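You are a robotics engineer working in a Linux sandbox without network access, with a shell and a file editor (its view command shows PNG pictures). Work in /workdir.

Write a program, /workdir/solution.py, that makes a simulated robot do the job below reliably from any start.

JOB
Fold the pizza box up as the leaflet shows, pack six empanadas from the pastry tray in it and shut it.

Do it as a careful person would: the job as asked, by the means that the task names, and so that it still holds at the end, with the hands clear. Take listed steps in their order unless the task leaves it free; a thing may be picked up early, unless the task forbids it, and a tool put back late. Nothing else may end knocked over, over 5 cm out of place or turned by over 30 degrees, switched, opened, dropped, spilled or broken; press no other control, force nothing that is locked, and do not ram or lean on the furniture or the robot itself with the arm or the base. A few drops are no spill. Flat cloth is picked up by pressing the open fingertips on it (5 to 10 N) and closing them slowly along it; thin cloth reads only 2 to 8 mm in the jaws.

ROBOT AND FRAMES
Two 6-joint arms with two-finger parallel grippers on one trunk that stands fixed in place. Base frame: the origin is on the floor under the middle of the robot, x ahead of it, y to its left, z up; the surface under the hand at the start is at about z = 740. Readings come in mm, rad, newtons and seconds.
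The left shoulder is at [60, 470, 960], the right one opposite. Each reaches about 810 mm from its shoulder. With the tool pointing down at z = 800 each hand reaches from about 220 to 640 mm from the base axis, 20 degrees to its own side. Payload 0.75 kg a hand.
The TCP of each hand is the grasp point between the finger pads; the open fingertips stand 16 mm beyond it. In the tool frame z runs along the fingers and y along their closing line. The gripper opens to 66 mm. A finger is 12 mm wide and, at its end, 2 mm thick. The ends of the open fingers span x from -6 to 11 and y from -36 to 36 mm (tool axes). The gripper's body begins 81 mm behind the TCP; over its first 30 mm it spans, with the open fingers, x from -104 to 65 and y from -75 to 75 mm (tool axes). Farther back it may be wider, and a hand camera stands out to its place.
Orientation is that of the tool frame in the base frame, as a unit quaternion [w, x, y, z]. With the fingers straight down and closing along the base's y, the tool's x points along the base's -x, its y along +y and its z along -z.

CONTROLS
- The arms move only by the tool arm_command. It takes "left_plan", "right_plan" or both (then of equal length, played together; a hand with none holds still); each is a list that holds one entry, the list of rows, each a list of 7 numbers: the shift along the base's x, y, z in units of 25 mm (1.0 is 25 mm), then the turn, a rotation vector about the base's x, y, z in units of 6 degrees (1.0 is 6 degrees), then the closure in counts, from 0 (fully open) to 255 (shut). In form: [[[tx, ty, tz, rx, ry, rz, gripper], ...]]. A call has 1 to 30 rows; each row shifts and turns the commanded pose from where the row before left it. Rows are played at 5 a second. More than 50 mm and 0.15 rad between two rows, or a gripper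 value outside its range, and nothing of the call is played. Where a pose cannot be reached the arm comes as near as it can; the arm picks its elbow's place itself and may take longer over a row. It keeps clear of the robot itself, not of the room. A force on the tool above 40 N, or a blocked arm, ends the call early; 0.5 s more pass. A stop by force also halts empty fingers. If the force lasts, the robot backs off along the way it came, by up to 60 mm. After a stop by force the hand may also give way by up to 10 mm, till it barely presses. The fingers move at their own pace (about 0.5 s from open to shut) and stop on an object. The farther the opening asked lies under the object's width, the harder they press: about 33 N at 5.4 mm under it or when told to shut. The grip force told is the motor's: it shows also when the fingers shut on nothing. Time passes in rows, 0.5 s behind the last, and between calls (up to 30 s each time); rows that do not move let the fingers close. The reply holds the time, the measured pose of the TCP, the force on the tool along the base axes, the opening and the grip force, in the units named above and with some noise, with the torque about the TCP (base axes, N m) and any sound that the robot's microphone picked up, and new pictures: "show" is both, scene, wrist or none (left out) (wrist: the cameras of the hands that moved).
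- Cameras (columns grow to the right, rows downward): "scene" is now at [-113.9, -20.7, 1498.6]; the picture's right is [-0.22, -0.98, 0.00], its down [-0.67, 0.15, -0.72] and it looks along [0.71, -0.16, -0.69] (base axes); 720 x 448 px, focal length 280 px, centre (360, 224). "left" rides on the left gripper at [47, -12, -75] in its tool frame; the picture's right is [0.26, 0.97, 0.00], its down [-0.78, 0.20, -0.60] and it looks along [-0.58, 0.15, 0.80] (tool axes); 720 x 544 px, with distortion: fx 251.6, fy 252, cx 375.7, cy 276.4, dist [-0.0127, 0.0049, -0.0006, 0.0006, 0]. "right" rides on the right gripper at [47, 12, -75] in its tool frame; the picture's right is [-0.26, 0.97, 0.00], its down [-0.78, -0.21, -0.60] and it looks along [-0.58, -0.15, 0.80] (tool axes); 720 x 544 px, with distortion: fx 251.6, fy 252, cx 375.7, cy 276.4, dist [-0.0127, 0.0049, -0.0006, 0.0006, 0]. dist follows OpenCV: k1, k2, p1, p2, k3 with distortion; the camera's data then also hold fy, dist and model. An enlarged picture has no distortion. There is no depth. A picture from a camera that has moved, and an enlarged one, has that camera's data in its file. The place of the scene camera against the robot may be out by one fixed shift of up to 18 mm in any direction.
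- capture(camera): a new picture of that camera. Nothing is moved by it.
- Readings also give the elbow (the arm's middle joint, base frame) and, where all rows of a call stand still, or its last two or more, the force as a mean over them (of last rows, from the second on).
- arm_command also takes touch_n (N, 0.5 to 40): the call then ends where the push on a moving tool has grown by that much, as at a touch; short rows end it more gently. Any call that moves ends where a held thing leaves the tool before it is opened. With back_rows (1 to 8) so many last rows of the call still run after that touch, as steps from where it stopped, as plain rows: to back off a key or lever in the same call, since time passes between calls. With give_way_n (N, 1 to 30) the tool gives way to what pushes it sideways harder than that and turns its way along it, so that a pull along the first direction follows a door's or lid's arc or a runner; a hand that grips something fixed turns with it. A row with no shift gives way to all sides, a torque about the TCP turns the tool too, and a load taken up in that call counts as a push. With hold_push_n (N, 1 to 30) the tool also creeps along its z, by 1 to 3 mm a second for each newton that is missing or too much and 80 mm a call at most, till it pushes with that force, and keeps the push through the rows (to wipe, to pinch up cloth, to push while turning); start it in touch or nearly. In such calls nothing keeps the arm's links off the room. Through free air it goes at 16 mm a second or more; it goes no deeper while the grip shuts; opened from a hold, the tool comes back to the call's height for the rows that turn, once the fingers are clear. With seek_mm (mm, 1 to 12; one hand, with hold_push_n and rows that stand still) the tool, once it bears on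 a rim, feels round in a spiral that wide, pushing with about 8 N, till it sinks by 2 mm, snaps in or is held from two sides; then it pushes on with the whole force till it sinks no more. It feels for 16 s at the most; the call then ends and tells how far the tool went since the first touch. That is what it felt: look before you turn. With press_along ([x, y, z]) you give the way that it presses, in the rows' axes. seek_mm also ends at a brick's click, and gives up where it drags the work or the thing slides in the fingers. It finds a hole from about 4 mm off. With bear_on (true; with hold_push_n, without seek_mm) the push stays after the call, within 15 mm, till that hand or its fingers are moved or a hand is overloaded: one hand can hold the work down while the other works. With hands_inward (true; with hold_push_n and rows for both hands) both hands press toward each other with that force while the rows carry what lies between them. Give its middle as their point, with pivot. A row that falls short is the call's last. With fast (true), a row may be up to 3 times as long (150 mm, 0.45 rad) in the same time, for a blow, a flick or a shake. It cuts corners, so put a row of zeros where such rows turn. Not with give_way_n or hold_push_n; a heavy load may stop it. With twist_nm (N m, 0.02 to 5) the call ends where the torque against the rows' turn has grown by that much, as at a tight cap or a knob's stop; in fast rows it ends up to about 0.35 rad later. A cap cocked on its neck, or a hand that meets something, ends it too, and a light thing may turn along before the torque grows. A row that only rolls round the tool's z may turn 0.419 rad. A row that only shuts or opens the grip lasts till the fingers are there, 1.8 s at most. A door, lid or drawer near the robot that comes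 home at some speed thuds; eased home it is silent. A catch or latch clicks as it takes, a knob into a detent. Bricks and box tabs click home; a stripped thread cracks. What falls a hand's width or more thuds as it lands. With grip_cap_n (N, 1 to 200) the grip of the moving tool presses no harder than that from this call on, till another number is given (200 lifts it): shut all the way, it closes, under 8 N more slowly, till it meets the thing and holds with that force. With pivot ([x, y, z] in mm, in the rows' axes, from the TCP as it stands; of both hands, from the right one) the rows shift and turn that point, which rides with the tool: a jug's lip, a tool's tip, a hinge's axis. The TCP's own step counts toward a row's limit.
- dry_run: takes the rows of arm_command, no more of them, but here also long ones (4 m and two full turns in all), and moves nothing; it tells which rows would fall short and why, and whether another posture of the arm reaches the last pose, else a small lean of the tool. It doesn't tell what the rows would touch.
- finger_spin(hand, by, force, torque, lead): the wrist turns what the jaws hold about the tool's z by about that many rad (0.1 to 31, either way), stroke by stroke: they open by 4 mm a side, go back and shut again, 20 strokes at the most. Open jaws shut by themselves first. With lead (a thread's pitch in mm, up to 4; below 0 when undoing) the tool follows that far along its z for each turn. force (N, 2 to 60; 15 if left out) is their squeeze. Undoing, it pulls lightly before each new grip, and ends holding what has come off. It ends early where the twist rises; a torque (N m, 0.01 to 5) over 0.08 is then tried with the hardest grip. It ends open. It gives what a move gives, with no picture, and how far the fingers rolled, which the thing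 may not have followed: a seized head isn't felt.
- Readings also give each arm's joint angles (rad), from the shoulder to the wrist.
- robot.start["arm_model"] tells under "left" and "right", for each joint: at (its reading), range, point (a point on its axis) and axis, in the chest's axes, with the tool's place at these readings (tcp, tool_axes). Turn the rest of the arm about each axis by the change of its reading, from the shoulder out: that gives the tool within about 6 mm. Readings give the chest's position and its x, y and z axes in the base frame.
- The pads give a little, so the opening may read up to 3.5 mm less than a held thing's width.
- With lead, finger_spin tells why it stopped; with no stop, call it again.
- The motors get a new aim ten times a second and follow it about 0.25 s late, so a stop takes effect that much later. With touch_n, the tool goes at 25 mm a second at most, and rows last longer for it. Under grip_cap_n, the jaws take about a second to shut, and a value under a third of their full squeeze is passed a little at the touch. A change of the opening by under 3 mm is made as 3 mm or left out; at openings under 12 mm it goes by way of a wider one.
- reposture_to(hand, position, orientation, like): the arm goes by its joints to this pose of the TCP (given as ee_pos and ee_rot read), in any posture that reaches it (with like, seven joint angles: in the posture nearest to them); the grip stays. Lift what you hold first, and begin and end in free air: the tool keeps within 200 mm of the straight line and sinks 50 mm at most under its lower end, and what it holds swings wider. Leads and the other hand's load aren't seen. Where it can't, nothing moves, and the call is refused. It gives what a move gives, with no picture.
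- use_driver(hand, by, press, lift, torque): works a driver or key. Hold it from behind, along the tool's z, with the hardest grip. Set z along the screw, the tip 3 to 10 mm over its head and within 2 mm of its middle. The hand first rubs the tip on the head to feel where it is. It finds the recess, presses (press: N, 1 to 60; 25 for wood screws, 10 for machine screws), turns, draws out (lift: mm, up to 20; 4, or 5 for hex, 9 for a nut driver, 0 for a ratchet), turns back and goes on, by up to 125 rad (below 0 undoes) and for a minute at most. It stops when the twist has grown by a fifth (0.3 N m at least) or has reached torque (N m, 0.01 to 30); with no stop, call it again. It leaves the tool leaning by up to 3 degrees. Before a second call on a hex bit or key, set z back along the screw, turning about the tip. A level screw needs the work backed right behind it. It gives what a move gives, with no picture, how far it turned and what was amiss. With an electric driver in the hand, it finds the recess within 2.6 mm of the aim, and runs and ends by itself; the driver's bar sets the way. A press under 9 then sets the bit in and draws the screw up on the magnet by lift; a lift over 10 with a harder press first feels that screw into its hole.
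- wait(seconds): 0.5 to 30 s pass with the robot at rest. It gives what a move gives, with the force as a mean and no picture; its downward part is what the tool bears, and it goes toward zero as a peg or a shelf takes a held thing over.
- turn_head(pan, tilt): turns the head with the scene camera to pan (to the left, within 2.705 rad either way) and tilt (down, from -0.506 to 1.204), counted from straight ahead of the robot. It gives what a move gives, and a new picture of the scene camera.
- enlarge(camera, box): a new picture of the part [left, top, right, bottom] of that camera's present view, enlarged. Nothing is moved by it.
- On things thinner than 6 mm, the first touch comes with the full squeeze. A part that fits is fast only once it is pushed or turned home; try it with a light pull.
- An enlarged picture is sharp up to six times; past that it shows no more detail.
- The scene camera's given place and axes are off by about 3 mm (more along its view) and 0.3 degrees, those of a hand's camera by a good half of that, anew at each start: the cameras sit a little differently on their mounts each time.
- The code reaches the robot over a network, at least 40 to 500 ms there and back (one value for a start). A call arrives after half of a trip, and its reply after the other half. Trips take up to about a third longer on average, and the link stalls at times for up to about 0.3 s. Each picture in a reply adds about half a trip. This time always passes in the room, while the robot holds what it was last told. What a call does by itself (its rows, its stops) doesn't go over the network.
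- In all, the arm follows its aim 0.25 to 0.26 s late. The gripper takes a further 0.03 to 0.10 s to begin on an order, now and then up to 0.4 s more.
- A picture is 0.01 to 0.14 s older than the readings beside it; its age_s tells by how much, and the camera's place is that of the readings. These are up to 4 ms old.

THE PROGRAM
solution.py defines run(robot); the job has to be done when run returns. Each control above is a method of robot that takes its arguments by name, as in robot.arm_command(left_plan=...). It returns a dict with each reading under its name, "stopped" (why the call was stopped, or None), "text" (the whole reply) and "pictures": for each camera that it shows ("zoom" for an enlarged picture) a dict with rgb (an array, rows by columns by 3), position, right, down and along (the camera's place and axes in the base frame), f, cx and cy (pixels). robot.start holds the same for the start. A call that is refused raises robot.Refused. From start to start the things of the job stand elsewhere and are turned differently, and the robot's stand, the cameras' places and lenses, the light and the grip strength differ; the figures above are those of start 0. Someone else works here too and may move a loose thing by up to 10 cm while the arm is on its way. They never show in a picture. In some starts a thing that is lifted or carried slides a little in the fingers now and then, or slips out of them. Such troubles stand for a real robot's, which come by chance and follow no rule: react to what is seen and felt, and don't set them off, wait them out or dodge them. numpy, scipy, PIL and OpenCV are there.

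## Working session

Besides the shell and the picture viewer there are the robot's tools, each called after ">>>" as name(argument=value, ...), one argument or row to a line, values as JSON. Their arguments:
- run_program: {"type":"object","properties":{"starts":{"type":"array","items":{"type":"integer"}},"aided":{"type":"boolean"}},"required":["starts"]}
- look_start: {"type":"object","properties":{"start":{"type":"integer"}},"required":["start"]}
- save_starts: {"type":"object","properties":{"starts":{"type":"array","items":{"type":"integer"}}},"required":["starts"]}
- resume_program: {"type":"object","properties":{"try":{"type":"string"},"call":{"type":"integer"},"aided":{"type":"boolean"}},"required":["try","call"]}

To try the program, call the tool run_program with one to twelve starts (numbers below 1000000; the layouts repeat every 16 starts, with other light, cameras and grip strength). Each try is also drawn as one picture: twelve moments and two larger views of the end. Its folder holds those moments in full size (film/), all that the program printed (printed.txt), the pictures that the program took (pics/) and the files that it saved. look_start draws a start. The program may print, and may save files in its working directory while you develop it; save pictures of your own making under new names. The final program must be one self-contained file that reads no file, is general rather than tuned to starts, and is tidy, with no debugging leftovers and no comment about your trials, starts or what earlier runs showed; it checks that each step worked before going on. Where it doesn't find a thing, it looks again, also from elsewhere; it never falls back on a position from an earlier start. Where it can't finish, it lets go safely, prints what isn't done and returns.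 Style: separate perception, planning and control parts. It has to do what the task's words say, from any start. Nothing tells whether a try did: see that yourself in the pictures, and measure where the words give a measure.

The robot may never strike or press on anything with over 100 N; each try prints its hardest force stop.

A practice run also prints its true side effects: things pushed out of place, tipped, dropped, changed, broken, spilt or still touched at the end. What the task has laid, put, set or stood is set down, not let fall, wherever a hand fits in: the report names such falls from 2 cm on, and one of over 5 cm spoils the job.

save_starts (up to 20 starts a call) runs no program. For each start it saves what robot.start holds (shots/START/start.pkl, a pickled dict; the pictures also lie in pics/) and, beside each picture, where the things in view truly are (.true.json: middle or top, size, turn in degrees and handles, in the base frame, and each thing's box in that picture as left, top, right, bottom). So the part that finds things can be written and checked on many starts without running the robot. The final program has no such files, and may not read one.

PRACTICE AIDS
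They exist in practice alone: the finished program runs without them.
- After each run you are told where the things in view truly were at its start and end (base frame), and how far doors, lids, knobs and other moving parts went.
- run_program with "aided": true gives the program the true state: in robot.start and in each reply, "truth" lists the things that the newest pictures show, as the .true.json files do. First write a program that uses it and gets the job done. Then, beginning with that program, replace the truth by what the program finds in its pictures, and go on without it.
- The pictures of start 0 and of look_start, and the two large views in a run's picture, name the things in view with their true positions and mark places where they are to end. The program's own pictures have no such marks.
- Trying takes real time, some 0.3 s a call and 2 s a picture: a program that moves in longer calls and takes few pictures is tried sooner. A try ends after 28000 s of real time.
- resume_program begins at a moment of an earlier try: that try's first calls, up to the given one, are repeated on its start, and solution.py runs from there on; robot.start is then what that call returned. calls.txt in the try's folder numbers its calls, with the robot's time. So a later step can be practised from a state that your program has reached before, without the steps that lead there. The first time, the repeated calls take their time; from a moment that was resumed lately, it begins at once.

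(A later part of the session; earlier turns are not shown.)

>>> run_program(
  starts=[9,3,4,13,11,6],
  aided=true,
)

```text
start 9: the program ran to its end; ended at 300 s after 178 calls; force stops 2, the hardest at 47 N; side effects: none; picture: runs/058_start9/film.png
truly, at the start (base frame, mm): pizza box middle [373.0, -314.0, 741.0], turned 172.0 degrees; empanada middle [408.0, 30.0, 758.0], turned -97.0 degrees; pizza box inside top [373.0, -315.0, 743.0], turned 172.0 degrees; empanada middle [414.0, 146.0, 758.0], turned -91.0 degrees; empanada middle [248.0, 155.0, 758.0], turned -89.0 degrees; empanada middle [325.0, 34.0, 758.0], turned -90.0 degrees; empanada middle [331.0, 150.0, 758.0], turned -95.0 degrees; empanada middle [242.0, 39.0, 758.0], turned -96.0 degrees; pastry tray middle [328.0, 92.0, 746.0], turned -93.0 degrees; pizza box front wall middle [392.0, -179.0, 741.0], turned to -0.0 degrees (shut 90.0, open 0.0); pizza box wall top middle [396.0, -151.0, 741.0], turned to -0.0 degrees (shut 90.0, open 0.0); pizza box inner wall middle [400.0, -124.0, 741.0], turned to 0.0 degrees (shut 90.0, open 0.0); pizza box left front ear middle [542.0, -198.0, 741.0], turned to 0.0 degrees (shut 90.0, open 0.0); pizza box left side middle [523.0, -335.0, 741.0], turned to 0.0 degrees (shut 90.0, open 0.0); pizza box right front ear middle [243.0, -157.0, 741.0], turned to 0.0 degrees (shut 90.0, open 0.0); pizza box right side middle [224.0, -293.0, 741.0], turned to 0.0 degrees (shut 90.0, open 0.0)
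truly, at the end (base frame, mm): pizza box middle [303.0, -360.0, 742.0], turned -175.0 degrees; empanada middle [408.0, 30.0, 758.0], turned -97.0 degrees; pizza box inside top [303.0, -362.0, 743.0], turned -175.0 degrees; empanada middle [414.0, 146.0, 758.0], turned -91.0 degrees; empanada middle [248.0, 155.0, 758.0], turned -89.0 degrees; empanada middle [325.0, 34.0, 758.0], turned -90.0 degrees; empanada middle [331.0, 150.0, 758.0], turned -95.0 degrees; empanada middle [242.0, 39.0, 758.0], turned -96.0 degrees; pizza box left side middle [453.0, -347.0, 742.0], turned to 0.1 degrees (shut 90.0, open 0.0); pizza box left front ear middle [441.0, -210.0, 742.0], turned to 0.2 degrees (shut 90.0, open 0.0); pizza box front wall middle [291.0, -224.0, 742.0], turned to 0.4 degrees (shut 90.0, open 0.0); pizza box wall top middle [288.0, -197.0, 742.0], turned to -0.0 degrees (shut 90.0, open 0.0); pizza box left back ear middle [465.0, -482.0, 742.0], turned to 0.2 degrees (shut 90.0, open 0.0); pizza box inner wall middle [286.0, -169.0, 742.0], turned to -0.0 degrees (shut 90.0, open 0.0); pizza box leaflet middle [707.0, -287.0, 873.0], turned -105.0 degrees; pizza box back wall middle [315.0, -496.0, 741.0], turned to -0.0 degrees (shut 90.0, open 0.0)
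truly, parts that move: pizza box front wall turns from 90 (shut) to 0 (open) degrees: -0 at the start, -0 to 0.5 on the way, 0.4 at the end; pizza box wall top turns from 90 (shut) to 0 (open) degrees: -0 at the start, -0 to -0 on the way, -0 at the end; pizza box inner wall turns from 90 (shut) to 0 (open) degrees: 0 at the start, 0 to 0 on the way, -0 at the end; pizza box left front ear turns from 90 (shut) to 0 (open) degrees: 0 at the start, 0 to 0.3 on the way, 0.2 at the end; pizza box left side turns from 90 (shut) to 0 (open) degrees: 0 at the start, 0 to 13.9 on the way, 0.1 at the end; pizza box right front ear turns from 90 (shut) to 0 (open) degrees: 0 at the start, 0 to 0 on the way, 0 at the end; pizza box right side turns from 90 (shut) to 0 (open) degrees: 0 at the start, 0 to 0 on the way, 0 at the end; pizza box back wall turns from 90 (shut) to 0 (open) degrees: -0 at the start, -0 to 0.1 on the way, -0 at the end

start 3: the program ran to its end; ended at 268 s after 166 calls; force stops 1, the hardest at 47 N; side effects: none; picture: runs/058_start3/film.png
truly, at the start (base frame, mm): pizza box middle [447.0, -328.0, 741.0], turned -178.0 degrees; empanada middle [448.0, 58.0, 758.0], turned -75.0 degrees; pizza box inside top [447.0, -330.0, 743.0], turned -178.0 degrees; empanada middle [367.0, 41.0, 758.0], turned -81.0 degrees; empanada middle [529.0, 75.0, 758.0], turned -82.0 degrees; empanada middle [506.0, 189.0, 758.0], turned -76.0 degrees; empanada middle [343.0, 155.0, 758.0], turned -74.0 degrees; empanada middle [424.0, 172.0, 758.0], turned -80.0 degrees; pastry tray middle [437.0, 115.0, 746.0], turned -78.0 degrees; pizza box right front ear middle [291.0, -197.0, 741.0], turned to 0.0 degrees (shut 90.0, open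 0.0); pizza box wall top middle [440.0, -164.0, 741.0], turned to -0.0 degrees (shut 90.0, open 0.0); pizza box inner wall middle [439.0, -137.0, 741.0], turned to 0.0 degrees (shut 90.0, open 0.0); pizza box front wall middle [442.0, -192.0, 741.0], turned to -0.0 degrees (shut 90.0, open 0.0); pizza box right side middle [296.0, -334.0, 741.0], turned to 0.0 degrees (shut 90.0, open 0.0); pizza box left front ear middle [592.0, -185.0, 741.0], turned to 0.0 degrees (shut 90.0, open 0.0); pizza box right back ear middle [302.0, -470.0, 741.0], turned to 0.0 degrees (shut 90.0, open 0.0)
truly, at the end (base frame, mm): pizza box middle [371.0, -351.0, 742.0], turned -175.0 degrees; empanada middle [448.0, 58.0, 758.0], turned -75.0 degrees; pizza box inside top [371.0, -353.0, 743.0], turned -175.0 degrees; empanada middle [367.0, 41.0, 758.0], turned -81.0 degrees; empanada middle [529.0, 75.0, 758.0], turned -82.0 degrees; empanada middle [506.0, 189.0, 758.0], turned -76.0 degrees; empanada middle [343.0, 155.0, 758.0], turned -74.0 degrees; empanada middle [424.0, 172.0, 758.0], turned -80.0 degrees; pizza box left side middle [521.0, -338.0, 742.0], turned to 0.0 degrees (shut 90.0, open 0.0); pizza box left front ear middle [509.0, -201.0, 742.0], turned to 0.1 degrees (shut 90.0, open 0.0); pizza box front wall middle [359.0, -216.0, 742.0], turned to 0.1 degrees (shut 90.0, open 0.0); pizza box wall top middle [356.0, -188.0, 742.0], turned to -0.0 degrees (shut 90.0, open 0.0); pizza box left back ear middle [533.0, -474.0, 742.0], turned to 0.1 degrees (shut 90.0, open 0.0); pizza box inner wall middle [354.0, -161.0, 742.0], turned to -0.0 degrees (shut 90.0, open 0.0); pizza box back wall middle [382.0, -487.0, 741.0], turned to -0.0 degrees (shut 90.0,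 open 0.0); pizza box leaflet middle [811.0, -308.0, 873.0], turned -102.0 degrees
truly, parts that move: pizza box right front ear turns from 90 (shut) to 0 (open) degrees: 0 at the start, 0 to 0 on the way, 0 at the end; pizza box wall top turns from 90 (shut) to 0 (open) degrees: -0 at the start, -0 to -0 on the way, -0 at the end; pizza box inner wall turns from 90 (shut) to 0 (open) degrees: 0 at the start, 0 to 0 on the way, -0 at the end; pizza box front wall turns from 90 (shut) to 0 (open) degrees: -0 at the start, -0 to 0.2 on the way, 0.1 at the end; pizza box right side turns from 90 (shut) to 0 (open) degrees: 0 at the start, 0 to 0 on the way, 0 at the end; pizza box left front ear turns from 90 (shut) to 0 (open) degrees: 0 at the start, 0 to 0.1 on the way, 0.1 at the end; pizza box right back ear turns from 90 (shut) to 0 (open) degrees: 0 at the start, 0 to 0 on the way, 0 at the end; pizza box lid turns from 90 (shut) to 0 (open) degrees: 0 at the start, 0 to 0 on the way, 0 at the end

start 4: the program ran to its end; ended at 292 s after 177 calls; force stops 1, the hardest at 47 N; side effects: none; picture: runs/058_start4/film.png
truly, at the start (base frame, mm): pizza box middle [473.0, -325.0, 741.0], turned -169.0 degrees; empanada middle [582.0, 160.0, 758.0], turned -93.0 degrees; pizza box inside top [473.0, -327.0, 743.0], turned -169.0 degrees; empanada middle [500.0, 168.0, 758.0], turned -97.0 degrees; empanada middle [406.0, 60.0, 758.0], turned -98.0 degrees; empanada middle [489.0, 52.0, 758.0], turned -92.0 degrees; empanada middle [571.0, 44.0, 758.0], turned -99.0 degrees; empanada middle [417.0, 176.0, 758.0], turned -91.0 degrees; pizza box wall top middle [440.0, -164.0, 741.0], turned to -0.0 degrees (shut 90.0, open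 0.0); pizza box inner wall middle [435.0, -138.0, 741.0], turned to 0.0 degrees (shut 90.0, open 0.0); pizza box front wall middle [446.0, -192.0, 741.0], turned to -0.0 degrees (shut 90.0, open 0.0); pizza box right front ear middle [298.0, -220.0, 741.0], turned to 0.0 degrees (shut 90.0, open 0.0); pastry tray middle [495.0, 110.0, 746.0], turned -95.0 degrees; pizza box right side middle [324.0, -355.0, 741.0], turned to 0.0 degrees (shut 90.0, open 0.0); pizza box left front ear middle [594.0, -161.0, 741.0], turned to 0.0 degrees (shut 90.0, open 0.0); pizza box left side middle [621.0, -296.0, 741.0], turned to 0.0 degrees (shut 90.0, open 0.0)
truly, at the end (base frame, mm): pizza box middle [367.0, -359.0, 741.0], turned -174.0 degrees; empanada middle [582.0, 160.0, 758.0], turned -93.0 degrees; pizza box inside top [367.0, -361.0, 743.0], turned -174.0 degrees; empanada middle [500.0, 168.0, 758.0], turned -97.0 degrees; empanada middle [406.0, 60.0, 758.0], turned -98.0 degrees; empanada middle [489.0, 52.0, 758.0], turned -92.0 degrees; empanada middle [571.0, 44.0, 758.0], turned -99.0 degrees; empanada middle [417.0, 176.0, 758.0], turned -91.0 degrees; pizza box left side middle [517.0, -343.0, 742.0], turned to 0.0 degrees (shut 90.0, open 0.0); pizza box left front ear middle [502.0, -206.0, 742.0], turned to 0.4 degrees (shut 90.0, open 0.0); pizza box front wall middle [352.0, -224.0, 742.0], turned to 0.3 degrees (shut 90.0, open 0.0); pizza box wall top middle [349.0, -196.0, 742.0], turned to -0.0 degrees (shut 90.0, open 0.0); pizza box left back ear middle [532.0, -478.0, 742.0], turned to 0.1 degrees (shut 90.0, open 0.0); pizza box inner wall middle [346.0, -169.0, 742.0], turned to -0.0 degrees (shut 90.0, open 0.0); pizza box back wall middle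 [382.0, -495.0, 741.0], turned to -0.0 degrees (shut 90.0, open 0.0); pizza box right side middle [217.0, -376.0, 742.0], turned to 0.0 degrees (shut 90.0, open 0.0)
truly, parts that move: pizza box wall top turns from 90 (shut) to 0 (open) degrees: -0 at the start, -0 to -0 on the way, -0 at the end; pizza box inner wall turns from 90 (shut) to 0 (open) degrees: 0 at the start, 0 to 0 on the way, -0 at the end; pizza box front wall turns from 90 (shut) to 0 (open) degrees: -0 at the start, -0 to 0.4 on the way, 0.3 at the end; pizza box right front ear turns from 90 (shut) to 0 (open) degrees: 0 at the start, 0 to 0 on the way, -0 at the end; pizza box right side turns from 90 (shut) to 0 (open) degrees: 0 at the start, 0 to 0 on the way, 0 at the end; pizza box left front ear turns from 90 (shut) to 0 (open) degrees: 0 at the start, 0 to 0.4 on the way, 0.4 at the end; pizza box left side turns from 90 (shut) to 0 (open) degrees: 0 at the start, 0 to 13.5 on the way, 0 at the end; pizza box right lid wing turns from 90 (shut) to 0 (open) degrees: 0 at the start, 0 to 0 on the way, 0 at the end

start 13: the program ran to its end; ended at 309 s after 170 calls; force stops 0; side effects: none; picture: runs/058_start13/film.png
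truly, at the start (base frame, mm): pizza box middle [311.0, -311.0, 741.0], turned -176.0 degrees; empanada middle [258.0, 29.0, 758.0], turned -90.0 degrees; pizza box inside top [311.0, -313.0, 743.0], turned -176.0 degrees; empanada middle [423.0, 37.0, 758.0], turned -91.0 degrees; empanada middle [341.0, 33.0, 758.0], turned -84.0 degrees; empanada middle [335.0, 149.0, 758.0], turned -89.0 degrees; empanada middle [418.0, 153.0, 758.0], turned -85.0 degrees; empanada middle [252.0, 145.0, 758.0], turned -83.0 degrees; pastry tray middle [338.0, 91.0, 746.0], turned -87.0 degrees; pizza box front wall middle [302.0, -175.0, 741.0], turned to -0.0 degrees (shut 90.0, open 0.0); pizza box left front ear middle [452.0, -164.0, 741.0], turned to 0.0 degrees (shut 90.0, open 0.0); pizza box wall top middle [300.0, -147.0, 741.0], turned to -0.0 degrees (shut 90.0, open 0.0); pizza box inner wall middle [298.0, -120.0, 741.0], turned to 0.0 degrees (shut 90.0, open 0.0); pizza box left side middle [462.0, -301.0, 741.0], turned to 0.0 degrees (shut 90.0, open 0.0); pizza box leaflet middle [670.0, -224.0, 873.0], turned -94.0 degrees; pizza box right side middle [160.0, -322.0, 741.0], turned to 0.0 degrees (shut 90.0, open 0.0)
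truly, at the end (base frame, mm): pizza box middle [291.0, -364.0, 742.0], turned -171.0 degrees; empanada middle [258.0, 29.0, 758.0], turned -90.0 degrees; pizza box inside top [292.0, -365.0, 743.0], turned -171.0 degrees; empanada middle [423.0, 37.0, 758.0], turned -91.0 degrees; empanada middle [341.0, 33.0, 758.0], turned -84.0 degrees; empanada middle [335.0, 149.0, 758.0], turned -89.0 degrees; empanada middle [418.0, 153.0, 758.0], turned -85.0 degrees; empanada middle [252.0, 145.0, 758.0], turned -83.0 degrees; pizza box left side middle [441.0, -340.0, 742.0], turned to 0.1 degrees (shut 90.0, open 0.0); pizza box left front ear middle [419.0, -204.0, 742.0], turned to 0.3 degrees (shut 90.0, open 0.0); pizza box front wall middle [270.0, -229.0, 742.0], turned to 0.1 degrees (shut 90.0, open 0.0); pizza box left back ear middle [462.0, -474.0, 742.0], turned to 0.2 degrees (shut 90.0, open 0.0); pizza box wall top middle [265.0, -202.0, 742.0], turned to -0.0 degrees (shut 90.0, open 0.0); pizza box leaflet middle [670.0, -224.0, 873.0], turned -94.0 degrees; pizza box inner wall middle [261.0, -175.0, 742.0], turned to -0.0 degrees (shut 90.0, open 0.0); pizza box back wall middle [313.0, -498.0, 741.0], turned to -0.0 degrees (shut 90.0, open 0.0)
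truly, parts that move: pizza box front wall turns from 90 (shut) to 0 (open) degrees: -0 at the start, -0 to 0.2 on the way, 0.1 at the end; pizza box left front ear turns from 90 (shut) to 0 (open) degrees: 0 at the start, 0 to 0.3 on the way, 0.3 at the end; pizza box wall top turns from 90 (shut) to 0 (open) degrees: -0 at the start, -0.1 to -0 on the way, -0 at the end; pizza box inner wall turns from 90 (shut) to 0 (open) degrees: 0 at the start, 0 to 0 on the way, -0 at the end; pizza box left side turns from 90 (shut) to 0 (open) degrees: 0 at the start, -0.1 to 14.3 on the way, 0.1 at the end; pizza box right side turns from 90 (shut) to 0 (open) degrees: 0 at the start, 0 to 0 on the way, 0 at the end; pizza box back wall turns from 90 (shut) to 0 (open) degrees: -0 at the start, -0 to -0 on the way, -0 at the end; pizza box lid turns from 90 (shut) to 0 (open) degrees: 0 at the start, 0 to 0 on the way, 0 at the end

start 11: the program ran to its end; ended at 269 s after 173 calls; force stops 0; side effects: none; picture: runs/058_start11/film.png
truly, at the start (base frame, mm): pizza box middle [484.0, -330.0, 741.0], turned 177.0 degrees; empanada middle [588.0, 171.0, 758.0], turned -89.0 degrees; pizza box inside top [484.0, -331.0, 743.0], turned 177.0 degrees; empanada middle [422.0, 175.0, 758.0], turned -87.0 degrees; empanada middle [505.0, 173.0, 758.0], turned -93.0 degrees; empanada middle [502.0, 57.0, 758.0], turned -88.0 degrees; empanada middle [419.0, 59.0, 758.0], turned -94.0 degrees; empanada middle [585.0, 55.0, 758.0], turned -95.0 degrees; pizza box right front ear middle [342.0, -184.0, 741.0], turned to 0.0 degrees (shut 90.0, open 0.0); pizza box front wall middle [492.0, -194.0, 741.0], turned to -0.0 degrees (shut 90.0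, open 0.0); pizza box wall top middle [494.0, -166.0, 741.0], turned to -0.0 degrees (shut 90.0, open 0.0); pizza box inner wall middle [496.0, -139.0, 741.0], turned to 0.0 degrees (shut 90.0, open 0.0); pizza box right side middle [334.0, -321.0, 741.0], turned to 0.0 degrees (shut 90.0, open 0.0); pizza box left front ear middle [643.0, -201.0, 741.0], turned to 0.0 degrees (shut 90.0, open 0.0); pizza box right back ear middle [326.0, -456.0, 741.0], turned to 0.0 degrees (shut 90.0, open 0.0); pizza box back wall middle [476.0, -466.0, 741.0], turned to -0.0 degrees (shut 90.0, open 0.0)
truly, at the end (base frame, mm): pizza box middle [365.0, -354.0, 741.0], turned -177.0 degrees; empanada middle [588.0, 171.0, 758.0], turned -89.0 degrees; pizza box inside top [365.0, -356.0, 743.0], turned -177.0 degrees; empanada middle [422.0, 175.0, 758.0], turned -87.0 degrees; empanada middle [505.0, 173.0, 758.0], turned -93.0 degrees; empanada middle [502.0, 57.0, 758.0], turned -88.0 degrees; empanada middle [419.0, 59.0, 758.0], turned -94.0 degrees; empanada middle [585.0, 55.0, 758.0], turned -95.0 degrees; pizza box left side middle [516.0, -347.0, 742.0], turned to 0.1 degrees (shut 90.0, open 0.0); pizza box left front ear middle [510.0, -210.0, 742.0], turned to 0.1 degrees (shut 90.0, open 0.0); pizza box front wall middle [359.0, -218.0, 742.0], turned to 0.0 degrees (shut 90.0, open 0.0); pizza box wall top middle [358.0, -190.0, 742.0], turned to -0.0 degrees (shut 90.0, open 0.0); pizza box left back ear middle [522.0, -483.0, 742.0], turned to 0.2 degrees (shut 90.0, open 0.0); pizza box inner wall middle [357.0, -163.0, 742.0], turned to -0.0 degrees (shut 90.0, open 0.0); pizza box back wall middle [371.0, -490.0, 742.0], turned to 0.0 degrees (shut 90.0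, open 0.0); pizza box right side middle [214.0, -361.0, 742.0], turned to 0.0 degrees (shut 90.0, open 0.0)
truly, parts that move: pizza box right front ear turns from 90 (shut) to 0 (open) degrees: 0 at the start, 0 to 0 on the way, 0 at the end; pizza box front wall turns from 90 (shut) to 0 (open) degrees: -0 at the start, -0 to 0.2 on the way, 0 at the end; pizza box wall top turns from 90 (shut) to 0 (open) degrees: -0 at the start, -0 to -0 on the way, -0 at the end; pizza box inner wall turns from 90 (shut) to 0 (open) degrees: 0 at the start, 0 to 0 on the way, -0 at the end; pizza box right side turns from 90 (shut) to 0 (open) degrees: 0 at the start, 0 to 0 on the way, 0 at the end; pizza box left front ear turns from 90 (shut) to 0 (open) degrees: 0 at the start, 0 to 0.1 on the way, 0.1 at the end; pizza box right back ear turns from 90 (shut) to 0 (open) degrees: 0 at the start, 0 to 0 on the way, 0 at the end; pizza box back wall turns from 90 (shut) to 0 (open) degrees: -0 at the start, -0 to 0.2 on the way, 0 at the end

start 6: the program ran to its end; ended at 269 s after 164 calls; force stops 0; side effects: none; picture: runs/058_start6/film.png
truly, at the start (base frame, mm): pizza box middle [403.0, -372.0, 741.0], turned -178.0 degrees; empanada middle [327.0, -11.0, 758.0], turned -92.0 degrees; pizza box inside top [403.0, -374.0, 743.0], turned -178.0 degrees; empanada middle [421.0, 96.0, 758.0], turned -93.0 degrees; empanada middle [256.0, 112.0, 758.0], turned -91.0 degrees; empanada middle [410.0, -19.0, 758.0], turned -99.0 degrees; empanada middle [338.0, 104.0, 758.0], turned -97.0 degrees; empanada middle [245.0, -3.0, 758.0], turned -98.0 degrees; pastry tray middle [333.0, 46.0, 746.0], turned -95.0 degrees; pizza box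 front wall middle [398.0, -236.0, 741.0], turned to -0.0 degrees (shut 90.0, open 0.0); pizza box wall top middle [397.0, -208.0, 741.0], turned to -0.0 degrees (shut 90.0, open 0.0); pizza box inner wall middle [396.0, -181.0, 741.0], turned to 0.0 degrees (shut 90.0, open 0.0); pizza box right side middle [251.0, -378.0, 741.0], turned to 0.0 degrees (shut 90.0, open 0.0); pizza box left side middle [554.0, -367.0, 741.0], turned to 0.0 degrees (shut 90.0, open 0.0); pizza box back wall middle [407.0, -508.0, 741.0], turned to -0.0 degrees (shut 90.0, open 0.0); pizza box right front ear middle [247.0, -240.0, 741.0], turned to 0.0 degrees (shut 90.0, open 0.0)
truly, at the end (base frame, mm): pizza box middle [344.0, -357.0, 742.0], turned -173.0 degrees; empanada middle [327.0, -11.0, 758.0], turned -92.0 degrees; pizza box inside top [344.0, -359.0, 743.0], turned -173.0 degrees; empanada middle [421.0, 96.0, 758.0], turned -93.0 degrees; empanada middle [256.0, 112.0, 758.0], turned -91.0 degrees; empanada middle [410.0, -19.0, 758.0], turned -99.0 degrees; empanada middle [338.0, 104.0, 758.0], turned -97.0 degrees; empanada middle [245.0, -3.0, 758.0], turned -98.0 degrees; pizza box left side middle [494.0, -340.0, 742.0], turned to 0.6 degrees (shut 90.0, open 0.0); pizza box left front ear middle [478.0, -203.0, 742.0], turned to 0.0 degrees (shut 90.0, open 0.0); pizza box front wall middle [328.0, -222.0, 742.0], turned to 0.0 degrees (shut 90.0, open 0.0); pizza box wall top middle [325.0, -194.0, 742.0], turned to -0.0 degrees (shut 90.0, open 0.0); pizza box left back ear middle [510.0, -475.0, 742.0], turned to 0.1 degrees (shut 90.0, open 0.0); pizza box inner wall middle [322.0, -167.0, 742.0], turned to -0.0 degrees (shut 90.0, open 0.0); pizza box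 leaflet middle [736.0, -223.0, 873.0], turned -108.0 degrees; pizza box back wall middle [360.0, -492.0, 741.0], turned to -0.0 degrees (shut 90.0, open 0.0)
truly, parts that move: pizza box front wall turns from 90 (shut) to 0 (open) degrees: -0 at the start, -0 to 0.1 on the way, 0 at the end; pizza box wall top turns from 90 (shut) to 0 (open) degrees: -0 at the start, -0 to -0 on the way, -0 at the end; pizza box inner wall turns from 90 (shut) to 0 (open) degrees: 0 at the start, 0 to 0 on the way, -0 at the end; pizza box right side turns from 90 (shut) to 0 (open) degrees: 0 at the start, 0 to 0 on the way, 0 at the end; pizza box left side turns from 90 (shut) to 0 (open) degrees: 0 at the start, 0 to 14 on the way, 0.6 at the end; pizza box back wall turns from 90 (shut) to 0 (open) degrees: -0 at the start, -0 to -0 on the way, -0 at the end; pizza box right front ear turns from 90 (shut) to 0 (open) degrees: 0 at the start, 0 to 0 on the way, 0 at the end; pizza box left front ear turns from 90 (shut) to 0 (open) degrees: 0 at the start, 0 to 0 on the way, 0 at the end
```

```bash
cd /workdir; for d in runs/058_*; do echo $d; grep -v 'look#' $d/out.txt | tr '\n' '~' | sed 's/~    rest/ rest/g' | tr '~' '\n'; done
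```

```text
runs/058_start11
== survey
  learn 5 [1.6, 14.3, 1.4, 0.9, 0.7]
  learn 7 [1.6, 0.8, 1.4, 1.1, 1.2, 1.0, 1.6]
  learn 7 [1.7, 0.8, 1.4, 1.0, 1.1, 0.8, 1.5]
  cal right 7 [ 0.1 -0.6  1.2  2.4 -1.7 -0.3  0.   0.  -0.5 -0.3  0.1 -0. ] [-8.1 -5.8  1.6 -0.7 -1.6  2.7]
  tray [499.5 121. ] 1.0 room 760.0
CK0 call 38 t 78 real 87  [ 484.4 -329.8   -3.3]
== x
T N21 cap12 r0 -2.8 r1 3 rows 2: land F10 lvl 5.0 dx -1.7 g59.5 n12 ->  phi 7.5/7 g59.3 n12 dx -1.3 F19 #73 rest 0.1
T N21 cap20 r0 -2.8 r1 3 rows 2: land F5 lvl 5.1 dx -4.6 g57.8 n6 ->  phi 6.5/7 g52.8 n10 dx -2.8 F18 #84 rest 0.3
T N30 cap25 r0 -2.8 r1 3 rows 2: land F7 lvl 4.5 dx -0.0 g60.5 n13 ->  phi 6.9/7 g52.8 n8 dx -3.7 F26 #92 rest 0.2
T N21 cap20 r0 -4.5 r1 3 rows 2: land F9 lvl 6.8 dx -4.9 g57.6 n4 ->  phi 5.9/9 g49.2 n2 dx -3.2 F15 #101 rest 0.5
T N21 cap20 r0 -1.2 r1 3 rows 2: land F5 lvl 4.6 dx -1.3 g60.5 n13 ->  phi 6.2/5 g58.1 n12 dx -2.0 F18 #109 rest 0.4
T N21 cap12 r0 -2.8 r1 8 rows 3: land F11 lvl 5.1 dx -3.9 g56.4 n4 ->  phi 12.3/13 g52.8 n12 dx -2.7 F22 #118 rest 0.1
T N21 cap20 r0 -2.8 r1 8 rows 3: land F10 lvl 5.3 dx -3.4 g57.6 n6 ->  phi 12.5/13 g53.8 n11 dx -2.2 F17 #127 rest 0.0
T N30 cap25 r0 -2.8 r1 8 rows 3: land F8 lvl 5.4 dx -2.4 g60.2 n13 ->  phi 13.7/14 g59.5 n17 dx -1.9 F23 #135 rest 0.1
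T N21 cap20 r0 -2.8 r1 8 rows 2: land F10 lvl 4.7 dx -2.2 g59.3 n10 ->  phi 12.6/14 g57.6 n5 dx -2.1 F7 #143 rest 0.0
T N21 cap20 r0 -2.8 r1 8 rows 8: land F7 lvl 4.8 dx -1.9 g59.8 n13 ->  phi 13.8/14 g59.0 n18 dx -1.4 F17 #151 rest 0.1
T N21 cap20 r0 -1.2 r1 8 rows 3: land F10 lvl 4.6 dx -1.7 g60.0 n13 ->  phi -0.0/12 g53.3 n0 dx -3.0 F20 #159 rest 0.0
T N21 cap20 r0 -4.5 r1 8 rows 3: land F18 lvl 6.7 dx -7.3 g56.4 n0 ->  phi -0.0/14 g44.6 n0 dx -7.8 F16 #168 rest 0.1
CK1 call 171 t 269 real 349  [ 365.2 -354.4    2.5]
DONE ([], [])
runs/058_start13
== survey
  learn 5 [0.9, 2.5, 5.9, 3.8, 1.5]
  learn 5 [0.6, 1.5, 1.3, 3.5, 1.5]
  learn 5 [1.1, 1.2, 1.1, 2.1, 1.2]
  cal right 5 [-0.   0.3 -0.1 -1.   1.6  1.9  0.   0.  -0.6 -0.2 -0.  -0. ] [ 1.5 -5.6 -1.3  0.2  0.1  3.7]
  tray [352.5  89.2] -33.0 room 565.0
CK0 call 38 t 92 real 101  [ 311.  -311.5    3.9]
== x
T N21 cap12 r0 -2.8 r1 3 rows 2: land F8 lvl 2.6 dx -0.4 g60.8 n10 ->  phi 7.4/7 g60.8 n10 dx -0.4 F15 #68 rest 0.1
T N21 cap20 r0 -2.8 r1 3 rows 2: land F6 lvl 2.3 dx -2.1 g60.5 n16 ->  phi 7.8/7 g60.1 n18 dx -2.2 F16 #76 rest 0.1
T N30 cap25 r0 -2.8 r1 3 rows 2: land F4 lvl 2.6 dx -2.3 g60.1 n13 ->  phi 6.6/7 g55.8 n6 dx -3.6 F21 #84 rest 0.3
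T N21 cap20 r0 -4.5 r1 3 rows 2: land F12 lvl 4.7 dx -7.0 g56.9 n2 ->  phi 6.9/8 g48.6 n6 dx -4.4 F15 #93 rest 0.3
T N21 cap20 r0 -1.2 r1 3 rows 2: land F11 lvl 4.0 dx -4.5 g56.9 n2 ->  phi 3.5/5 g49.3 n2 dx -4.8 F15 #102 rest 0.9
T N21 cap12 r0 -2.8 r1 8 rows 3: land F10 lvl 3.3 dx -3.1 g58.7 n9 ->  phi 14.3/13 g58.3 n10 dx 0.3 F16 #115 rest 0.0
T N21 cap20 r0 -2.8 r1 8 rows 3: land F6 lvl 2.6 dx -1.4 g60.8 n16 ->  phi 12.5/14 g56.2 n5 dx -3.2 F15 #123 rest 0.0
T N30 cap25 r0 -2.8 r1 8 rows 3: land F8 lvl 2.7 dx -1.4 g60.5 n12 ->  phi 12.3/14 g54.7 n3 dx -4.6 F21 #131 rest 0.1
T N21 cap20 r0 -2.8 r1 8 rows 2: land F8 lvl 2.7 dx -2.6 g60.5 n16 ->  phi 12.9/13 g56.9 n16 dx -1.8 F19 #140 rest 0.1
T N21 cap20 r0 -2.8 r1 8 rows 8: land F8 lvl 2.9 dx -2.4 g60.5 n13 ->  phi 12.0/14 g52.2 n5 dx -5.3 F17 #148 rest 0.0
T N21 cap20 r0 -1.2 r1 8 rows 3: land F15 lvl 2.6 dx -0.9 g62.3 n20 ->  phi 10.9/12 g60.5 n18 dx -1.7 F26 #156 rest 0.0
T N21 cap20 r0 -4.5 r1 8 rows 3: land F15 lvl 5.0 dx -6.1 g56.2 n2 ->  phi 0.0/14 g46.1 n0 dx -2.7 F14 #165 rest 0.1
CK1 call 168 t 308 real 398  [ 291.3 -364.     9.1]
DONE ([], [])
runs/058_start3
== survey
  learn 5 [0.4, 1.4, 0.5, 0.8, 1.9]
  learn 7 [0.9, 0.7, 1.0, 1.0, 1.8, 0.6, 2.3]
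  learn 7 [0.9, 0.6, 0.9, 1.2, 1.7, 0.6, 2.2]
  cal right 7 [ 1.2 -0.3  0.5 -4.1 -0.3 -3.5  0.   0.2 -0.2 -0.   0.1  0. ] [-1.7 19.4  2.   1.   0.8 -0.4]
  tray [433.1 110.2] -35.0 room 682.0
CK0 call 38 t 83 real 94  [ 446.9 -328.3    2.5]
== x
T N21 cap12 r0 -2.8 r1 3 rows 2: land F15 lvl 4.6 dx -2.5 g59.2 n6 ->  phi 7.2/7 g58.9 n11 dx -2.2 F20 #67 rest 0.2
T N21 cap20 r0 -2.8 r1 3 rows 2: land F8 lvl 5.3 dx -2.1 g59.4 n6 ->  phi 7.1/7 g58.5 n12 dx -1.8 F17 #75 rest 0.1
T N30 cap25 r0 -2.8 r1 3 rows 2: land F13 lvl 5.4 dx -3.5 g59.5 n9 ->  phi 7.3/7 g59.1 n23 dx 0.1 F27 #84 rest 0.1
T N21 cap20 r0 -4.5 r1 3 rows 2: land F12 lvl 6.9 dx -6.1 g57.8 n4 ->  phi 7.0/8 g49.7 n5 dx -4.2 F17 #93 rest 0.2
T N21 cap20 r0 -1.2 r1 3 rows 2: land F10 lvl 5.1 dx -0.5 g60.5 n12 ->  phi 1.2/5 g52.9 n0 dx -4.0 F20 #101 rest 1.2
T N21 cap12 r0 -2.8 r1 8 rows 3: land F10 lvl 5.3 dx -2.6 g58.6 n7 ->  phi 14.4/13 g57.9 n10 dx 0.4 F20 #110 rest 0.1
T N21 cap20 r0 -2.8 r1 8 rows 3: land F12 lvl 6.2 dx -4.1 g56.5 n1 ->  phi -0.0/13 g48.6 n0 dx -3.0 F18 #119 rest 0.0
   stop#126 right hand): the force on the tool passed its limit at 47 N 
T N30 cap25 r0 -2.8 r1 8 rows 3: land F9 lvl 5.2 dx 2.1 g65.3 n0 -> STOP phi 0.0/14 g65.3 n0 dx 2.1 F6 #126 rest 1.3
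T N21 cap20 r0 -2.8 r1 8 rows 2: land F8 lvl 5.3 dx -3.1 g58.6 n6 ->  phi 14.1/13 g55.5 n11 dx -1.1 F18 #135 rest 0.1
T N21 cap20 r0 -2.8 r1 8 rows 8: land F15 lvl 6.0 dx -4.0 g57.1 n3 ->  phi 11.6/13 g51.9 n4 dx -2.6 F19 #144 rest 0.0
T N21 cap20 r0 -1.2 r1 8 rows 3: land F8 lvl 5.3 dx -0.5 g60.3 n10 ->  phi 11.6/12 g59.8 n12 dx -0.3 F19 #152 rest 0.0
T N21 cap20 r0 -4.5 r1 8 rows 3: land F13 lvl 7.3 dx -7.2 g57.8 n3 ->  phi 10.6/14 g47.6 n2 dx -4.2 F17 #161 rest 0.0
CK1 call 164 t 268 real 354  [ 370.7 -351.4    4.8]
DONE ([], [])
runs/058_start4
== survey
  learn 5 [1.6, 0.2, 2.1, 0.8, 1.1]
  learn 7 [2.5, 1.5, 2.0, 0.9, 0.6, 1.1, 1.3]
  learn 7 [2.5, 1.2, 1.6, 0.8, 0.7, 1.0, 1.5]
  cal right 7 [-0.7 -0.4  0.9  3.6 -2.   4.   0.  -0.1 -0.7 -0.2  0.1 -0. ] [ -9.4 -12.8  -1.2  -2.5  -1.6   2.8]
  tray [500.4 115.6] -13.0 room 736.0
CK0 call 38 t 83 real 95  [ 472.5 -325.3   11.2]
== x
T N21 cap12 r0 -2.8 r1 3 rows 2: land F9 lvl 4.3 dx -3.0 g58.6 n7 ->  phi 6.9/7 g55.9 n10 dx -2.1 F19 #80 rest 0.2
T N21 cap20 r0 -2.8 r1 3 rows 2: land F6 lvl 4.0 dx -2.3 g59.4 n10 ->  phi 7.6/7 g59.1 n15 dx -1.9 F18 #88 rest 0.1
T N30 cap25 r0 -2.8 r1 3 rows 2: land F6 lvl 4.4 dx -2.9 g59.9 n13 ->  phi 6.6/7 g54.0 n9 dx -3.2 F28 #97 rest 0.3
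T N21 cap20 r0 -4.5 r1 3 rows 2: land F12 lvl 5.6 dx -7.2 g57.0 n4 ->  phi 1.2/8 g47.2 n0 dx -3.9 F18 #106 rest 1.2
T N21 cap20 r0 -1.2 r1 3 rows 2: land F8 lvl 3.7 dx -1.3 g60.5 n13 ->  phi 6.7/5 g60.2 n18 dx -1.2 F19 #114 rest 0.3
T N21 cap12 r0 -2.8 r1 8 rows 3: land F11 lvl 4.5 dx -1.6 g59.9 n13 ->  phi 13.5/14 g59.4 n11 dx -1.2 F22 #122 rest 0.0
T N21 cap20 r0 -2.8 r1 8 rows 3: land F13 lvl 4.4 dx -2.9 g59.1 n10 ->  phi 12.4/13 g54.8 n11 dx -1.6 F20 #131 rest 0.1
   stop#138 right hand): the force on the tool passed its limit at 47 N 
T N30 cap25 r0 -2.8 r1 8 rows 3: land F8 lvl 3.7 dx 1.7 g65.3 n1 -> STOP phi 0.5/14 g65.3 n1 dx 1.7 F-0 #138 rest 0.5
T N21 cap20 r0 -2.8 r1 8 rows 2: land F9 lvl 4.6 dx -3.7 g57.5 n5 ->  phi 12.5/13 g54.5 n14 dx -0.9 F17 #147 rest 0.0
T N21 cap20 r0 -2.8 r1 8 rows 8: land F12 lvl 3.6 dx -2.3 g59.4 n10 ->  phi 13.5/14 g58.6 n13 dx -1.6 F21 #155 rest 0.1
T N21 cap20 r0 -1.2 r1 8 rows 3: land F4 lvl 3.4 dx 0.6 g61.8 n19 ->  phi 0.0/12 g55.1 n0 dx -0.2 F16 #163 rest 0.0
T N21 cap20 r0 -4.5 r1 8 rows 3: land F9 lvl 5.8 dx -6.7 g57.2 n4 ->  phi -0.0/14 g45.4 n0 dx -3.5 F15 #172 rest 0.0
CK1 call 175 t 292 real 381  [ 367.  -359.2    6.1]
DONE ([], [])
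runs/058_start6
== survey
  learn 7 [2.2, 1.4, 1.2, 1.7, 1.8, 0.9, 0.5]
  learn 7 [2.0, 1.5, 0.9, 1.2, 2.4, 0.8, 0.6]
  learn 7 [1.8, 1.4, 1.1, 1.2, 1.4, 0.9, 0.7]
  cal right 7 [-0.3  0.1  0.5  0.  -0.8  0.3  0.  -0.1 -0.6 -0.2  0.1  0. ] [ 7.7  3.5  2.  -0.1 -0.6  3. ]
  tray [353.4  43.3] -87.0 room 595.0
CK0 call 37 t 83 real 93  [ 402.5 -372.4    2. ]
== x
T N21 cap12 r0 -2.8 r1 3 rows 2: land F10 lvl 4.9 dx -1.3 g59.6 n11 ->  phi 7.5/7 g59.4 n10 dx -1.2 F18 #65 rest 0.1
T N21 cap20 r0 -2.8 r1 3 rows 2: land F9 lvl 4.6 dx -1.9 g60.5 n11 ->  phi 6.4/7 g57.3 n8 dx -2.7 F17 #73 rest 0.3
T N30 cap25 r0 -2.8 r1 3 rows 2: land F8 lvl 4.6 dx -0.1 g60.5 n12 ->  phi 8.3/7 g60.1 n16 dx 0.0 F24 #81 rest -0.0
T N21 cap20 r0 -4.5 r1 3 rows 2: land F14 lvl 7.4 dx -5.5 g56.9 n2 ->  phi 1.1/9 g47.2 n0 dx -4.9 F16 #90 rest 1.1
T N21 cap20 r0 -1.2 r1 3 rows 2: land F16 lvl 4.5 dx -0.1 g60.3 n12 ->  phi 6.8/5 g59.8 n16 dx -0.1 F16 #98 rest 0.3
T N21 cap12 r0 -2.8 r1 8 rows 3: land F16 lvl 5.2 dx -2.0 g59.4 n11 ->  phi 14.0/14 g58.8 n11 dx -1.6 F19 #106 rest 0.1
T N21 cap20 r0 -2.8 r1 8 rows 3: land F8 lvl 4.8 dx -1.7 g60.1 n11 ->  phi 13.6/14 g59.4 n14 dx -1.3 F17 #114 rest 0.1
T N30 cap25 r0 -2.8 r1 8 rows 3: land F9 lvl 4.9 dx -1.7 g60.3 n11 ->  phi 13.9/14 g59.4 n15 dx -1.5 F23 #122 rest 0.1
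T N21 cap20 r0 -2.8 r1 8 rows 2: land F15 lvl 5.5 dx -4.5 g56.5 n1 ->  phi 11.9/13 g53.3 n12 dx -1.9 F18 #131 rest 0.0
T N21 cap20 r0 -2.8 r1 8 rows 8: land F14 lvl 5.4 dx -4.3 g56.7 n1 ->  phi 12.5/13 g54.6 n12 dx -1.1 F19 #140 rest 0.0
T N21 cap20 r0 -1.2 r1 8 rows 3: land F10 lvl 4.7 dx 0.3 g61.9 n16 ->  phi 0.7/12 g55.2 n0 dx -0.2 F19 #148 rest 0.7
T N21 cap20 r0 -4.5 r1 8 rows 3: land F8 lvl 6.4 dx -4.5 g56.7 n2 ->  phi 0.6/14 g47.9 n0 dx -2.3 F15 #159 rest 0.6
CK1 call 162 t 268 real 351  [ 344.1 -357.1    6.6]
DONE ([], [])
runs/058_start9
== survey
  learn 7 [1.6, 1.5, 1.3, 1.4, 1.7, 1.2, 0.8]
  learn 7 [1.7, 1.2, 1.3, 1.3, 1.7, 1.1, 0.4]
  learn 7 [1.1, 1.3, 1.2, 1.4, 1.5, 1.1, 0.6]
  cal right 7 [-0.4  0.2  0.2  0.8  1.8  3.   0.  -0.2 -0.4  0.   0.2 -0. ] [12.7  5.6  2.3  1.4  0.1  0.3]
  tray [350.4  91.7] -34.0 room 559.0
CK0 call 38 t 84 real 95  [ 373.3 -313.7   -7.9]
== x
T N21 cap12 r0 -2.8 r1 3 rows 2: land F11 lvl 6.2 dx -3.1 g58.7 n9 ->  phi 6.6/7 g58.4 n12 dx 0.1 F19 #80 rest 0.3
   stop#89 right hand): the force on the tool passed its limit at 40 N 
T N21 cap20 r0 -2.8 r1 3 rows 2: land F11 lvl 6.0 dx -3.6 g58.4 n9 -> STOP phi 0.3/7 g57.4 n2 dx -1.0 F-0 #89 rest 0.3
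T N30 cap25 r0 -2.8 r1 3 rows 2: land F14 lvl 6.2 dx -3.0 g60.0 n12 ->  phi 6.5/7 g51.8 n6 dx -3.4 F24 #98 rest 0.3
T N21 cap20 r0 -4.5 r1 3 rows 2: land F13 lvl 8.2 dx -5.4 g57.6 n4 ->  phi 2.6/9 g49.7 n1 dx -1.9 F12 #107 rest 1.0
T N21 cap20 r0 -1.2 r1 3 rows 2: land F13 lvl 5.7 dx -0.8 g61.5 n16 ->  phi 6.2/5 g61.3 n18 dx -0.8 F20 #115 rest 0.4
T N21 cap12 r0 -2.8 r1 8 rows 3: land F12 lvl 6.1 dx -1.7 g59.7 n13 ->  phi 12.5/14 g57.6 n10 dx -1.8 F16 #123 rest 0.0
T N21 cap20 r0 -2.8 r1 8 rows 3: land F11 lvl 5.9 dx -2.8 g58.6 n9 ->  phi 12.5/13 g53.4 n7 dx -2.0 F17 #132 rest 0.0
   stop#139 right hand): the force on the tool passed its limit at 47 N 
T N30 cap25 r0 -2.8 r1 8 rows 3: land F13 lvl 5.7 dx -3.3 g56.1 n1 -> STOP phi 0.4/14 g56.1 n1 dx -3.3 F2 #139 rest 0.4
T N21 cap20 r0 -2.8 r1 8 rows 2: land F17 lvl 6.3 dx -4.0 g57.2 n4 ->  phi 12.3/13 g54.5 n15 dx -1.7 F20 #148 rest 0.1
T N21 cap20 r0 -2.8 r1 8 rows 8: land F12 lvl 6.0 dx -2.1 g59.7 n12 ->  phi 13.9/14 g59.0 n17 dx -1.7 F17 #156 rest 0.1
T N21 cap20 r0 -1.2 r1 8 rows 3: land F14 lvl 5.5 dx -1.0 g60.9 n16 ->  phi 1.2/12 g52.2 n0 dx -3.9 F16 #164 rest 1.2
T N21 cap20 r0 -4.5 r1 8 rows 3: land F17 lvl 7.4 dx -7.3 g57.3 n3 ->  phi 0.1/14 g44.4 n0 dx -6.0 F14 #173 rest 0.1
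CK1 call 176 t 300 real 390  [ 303.  -360.1    5.1]
DONE ([], [])
```

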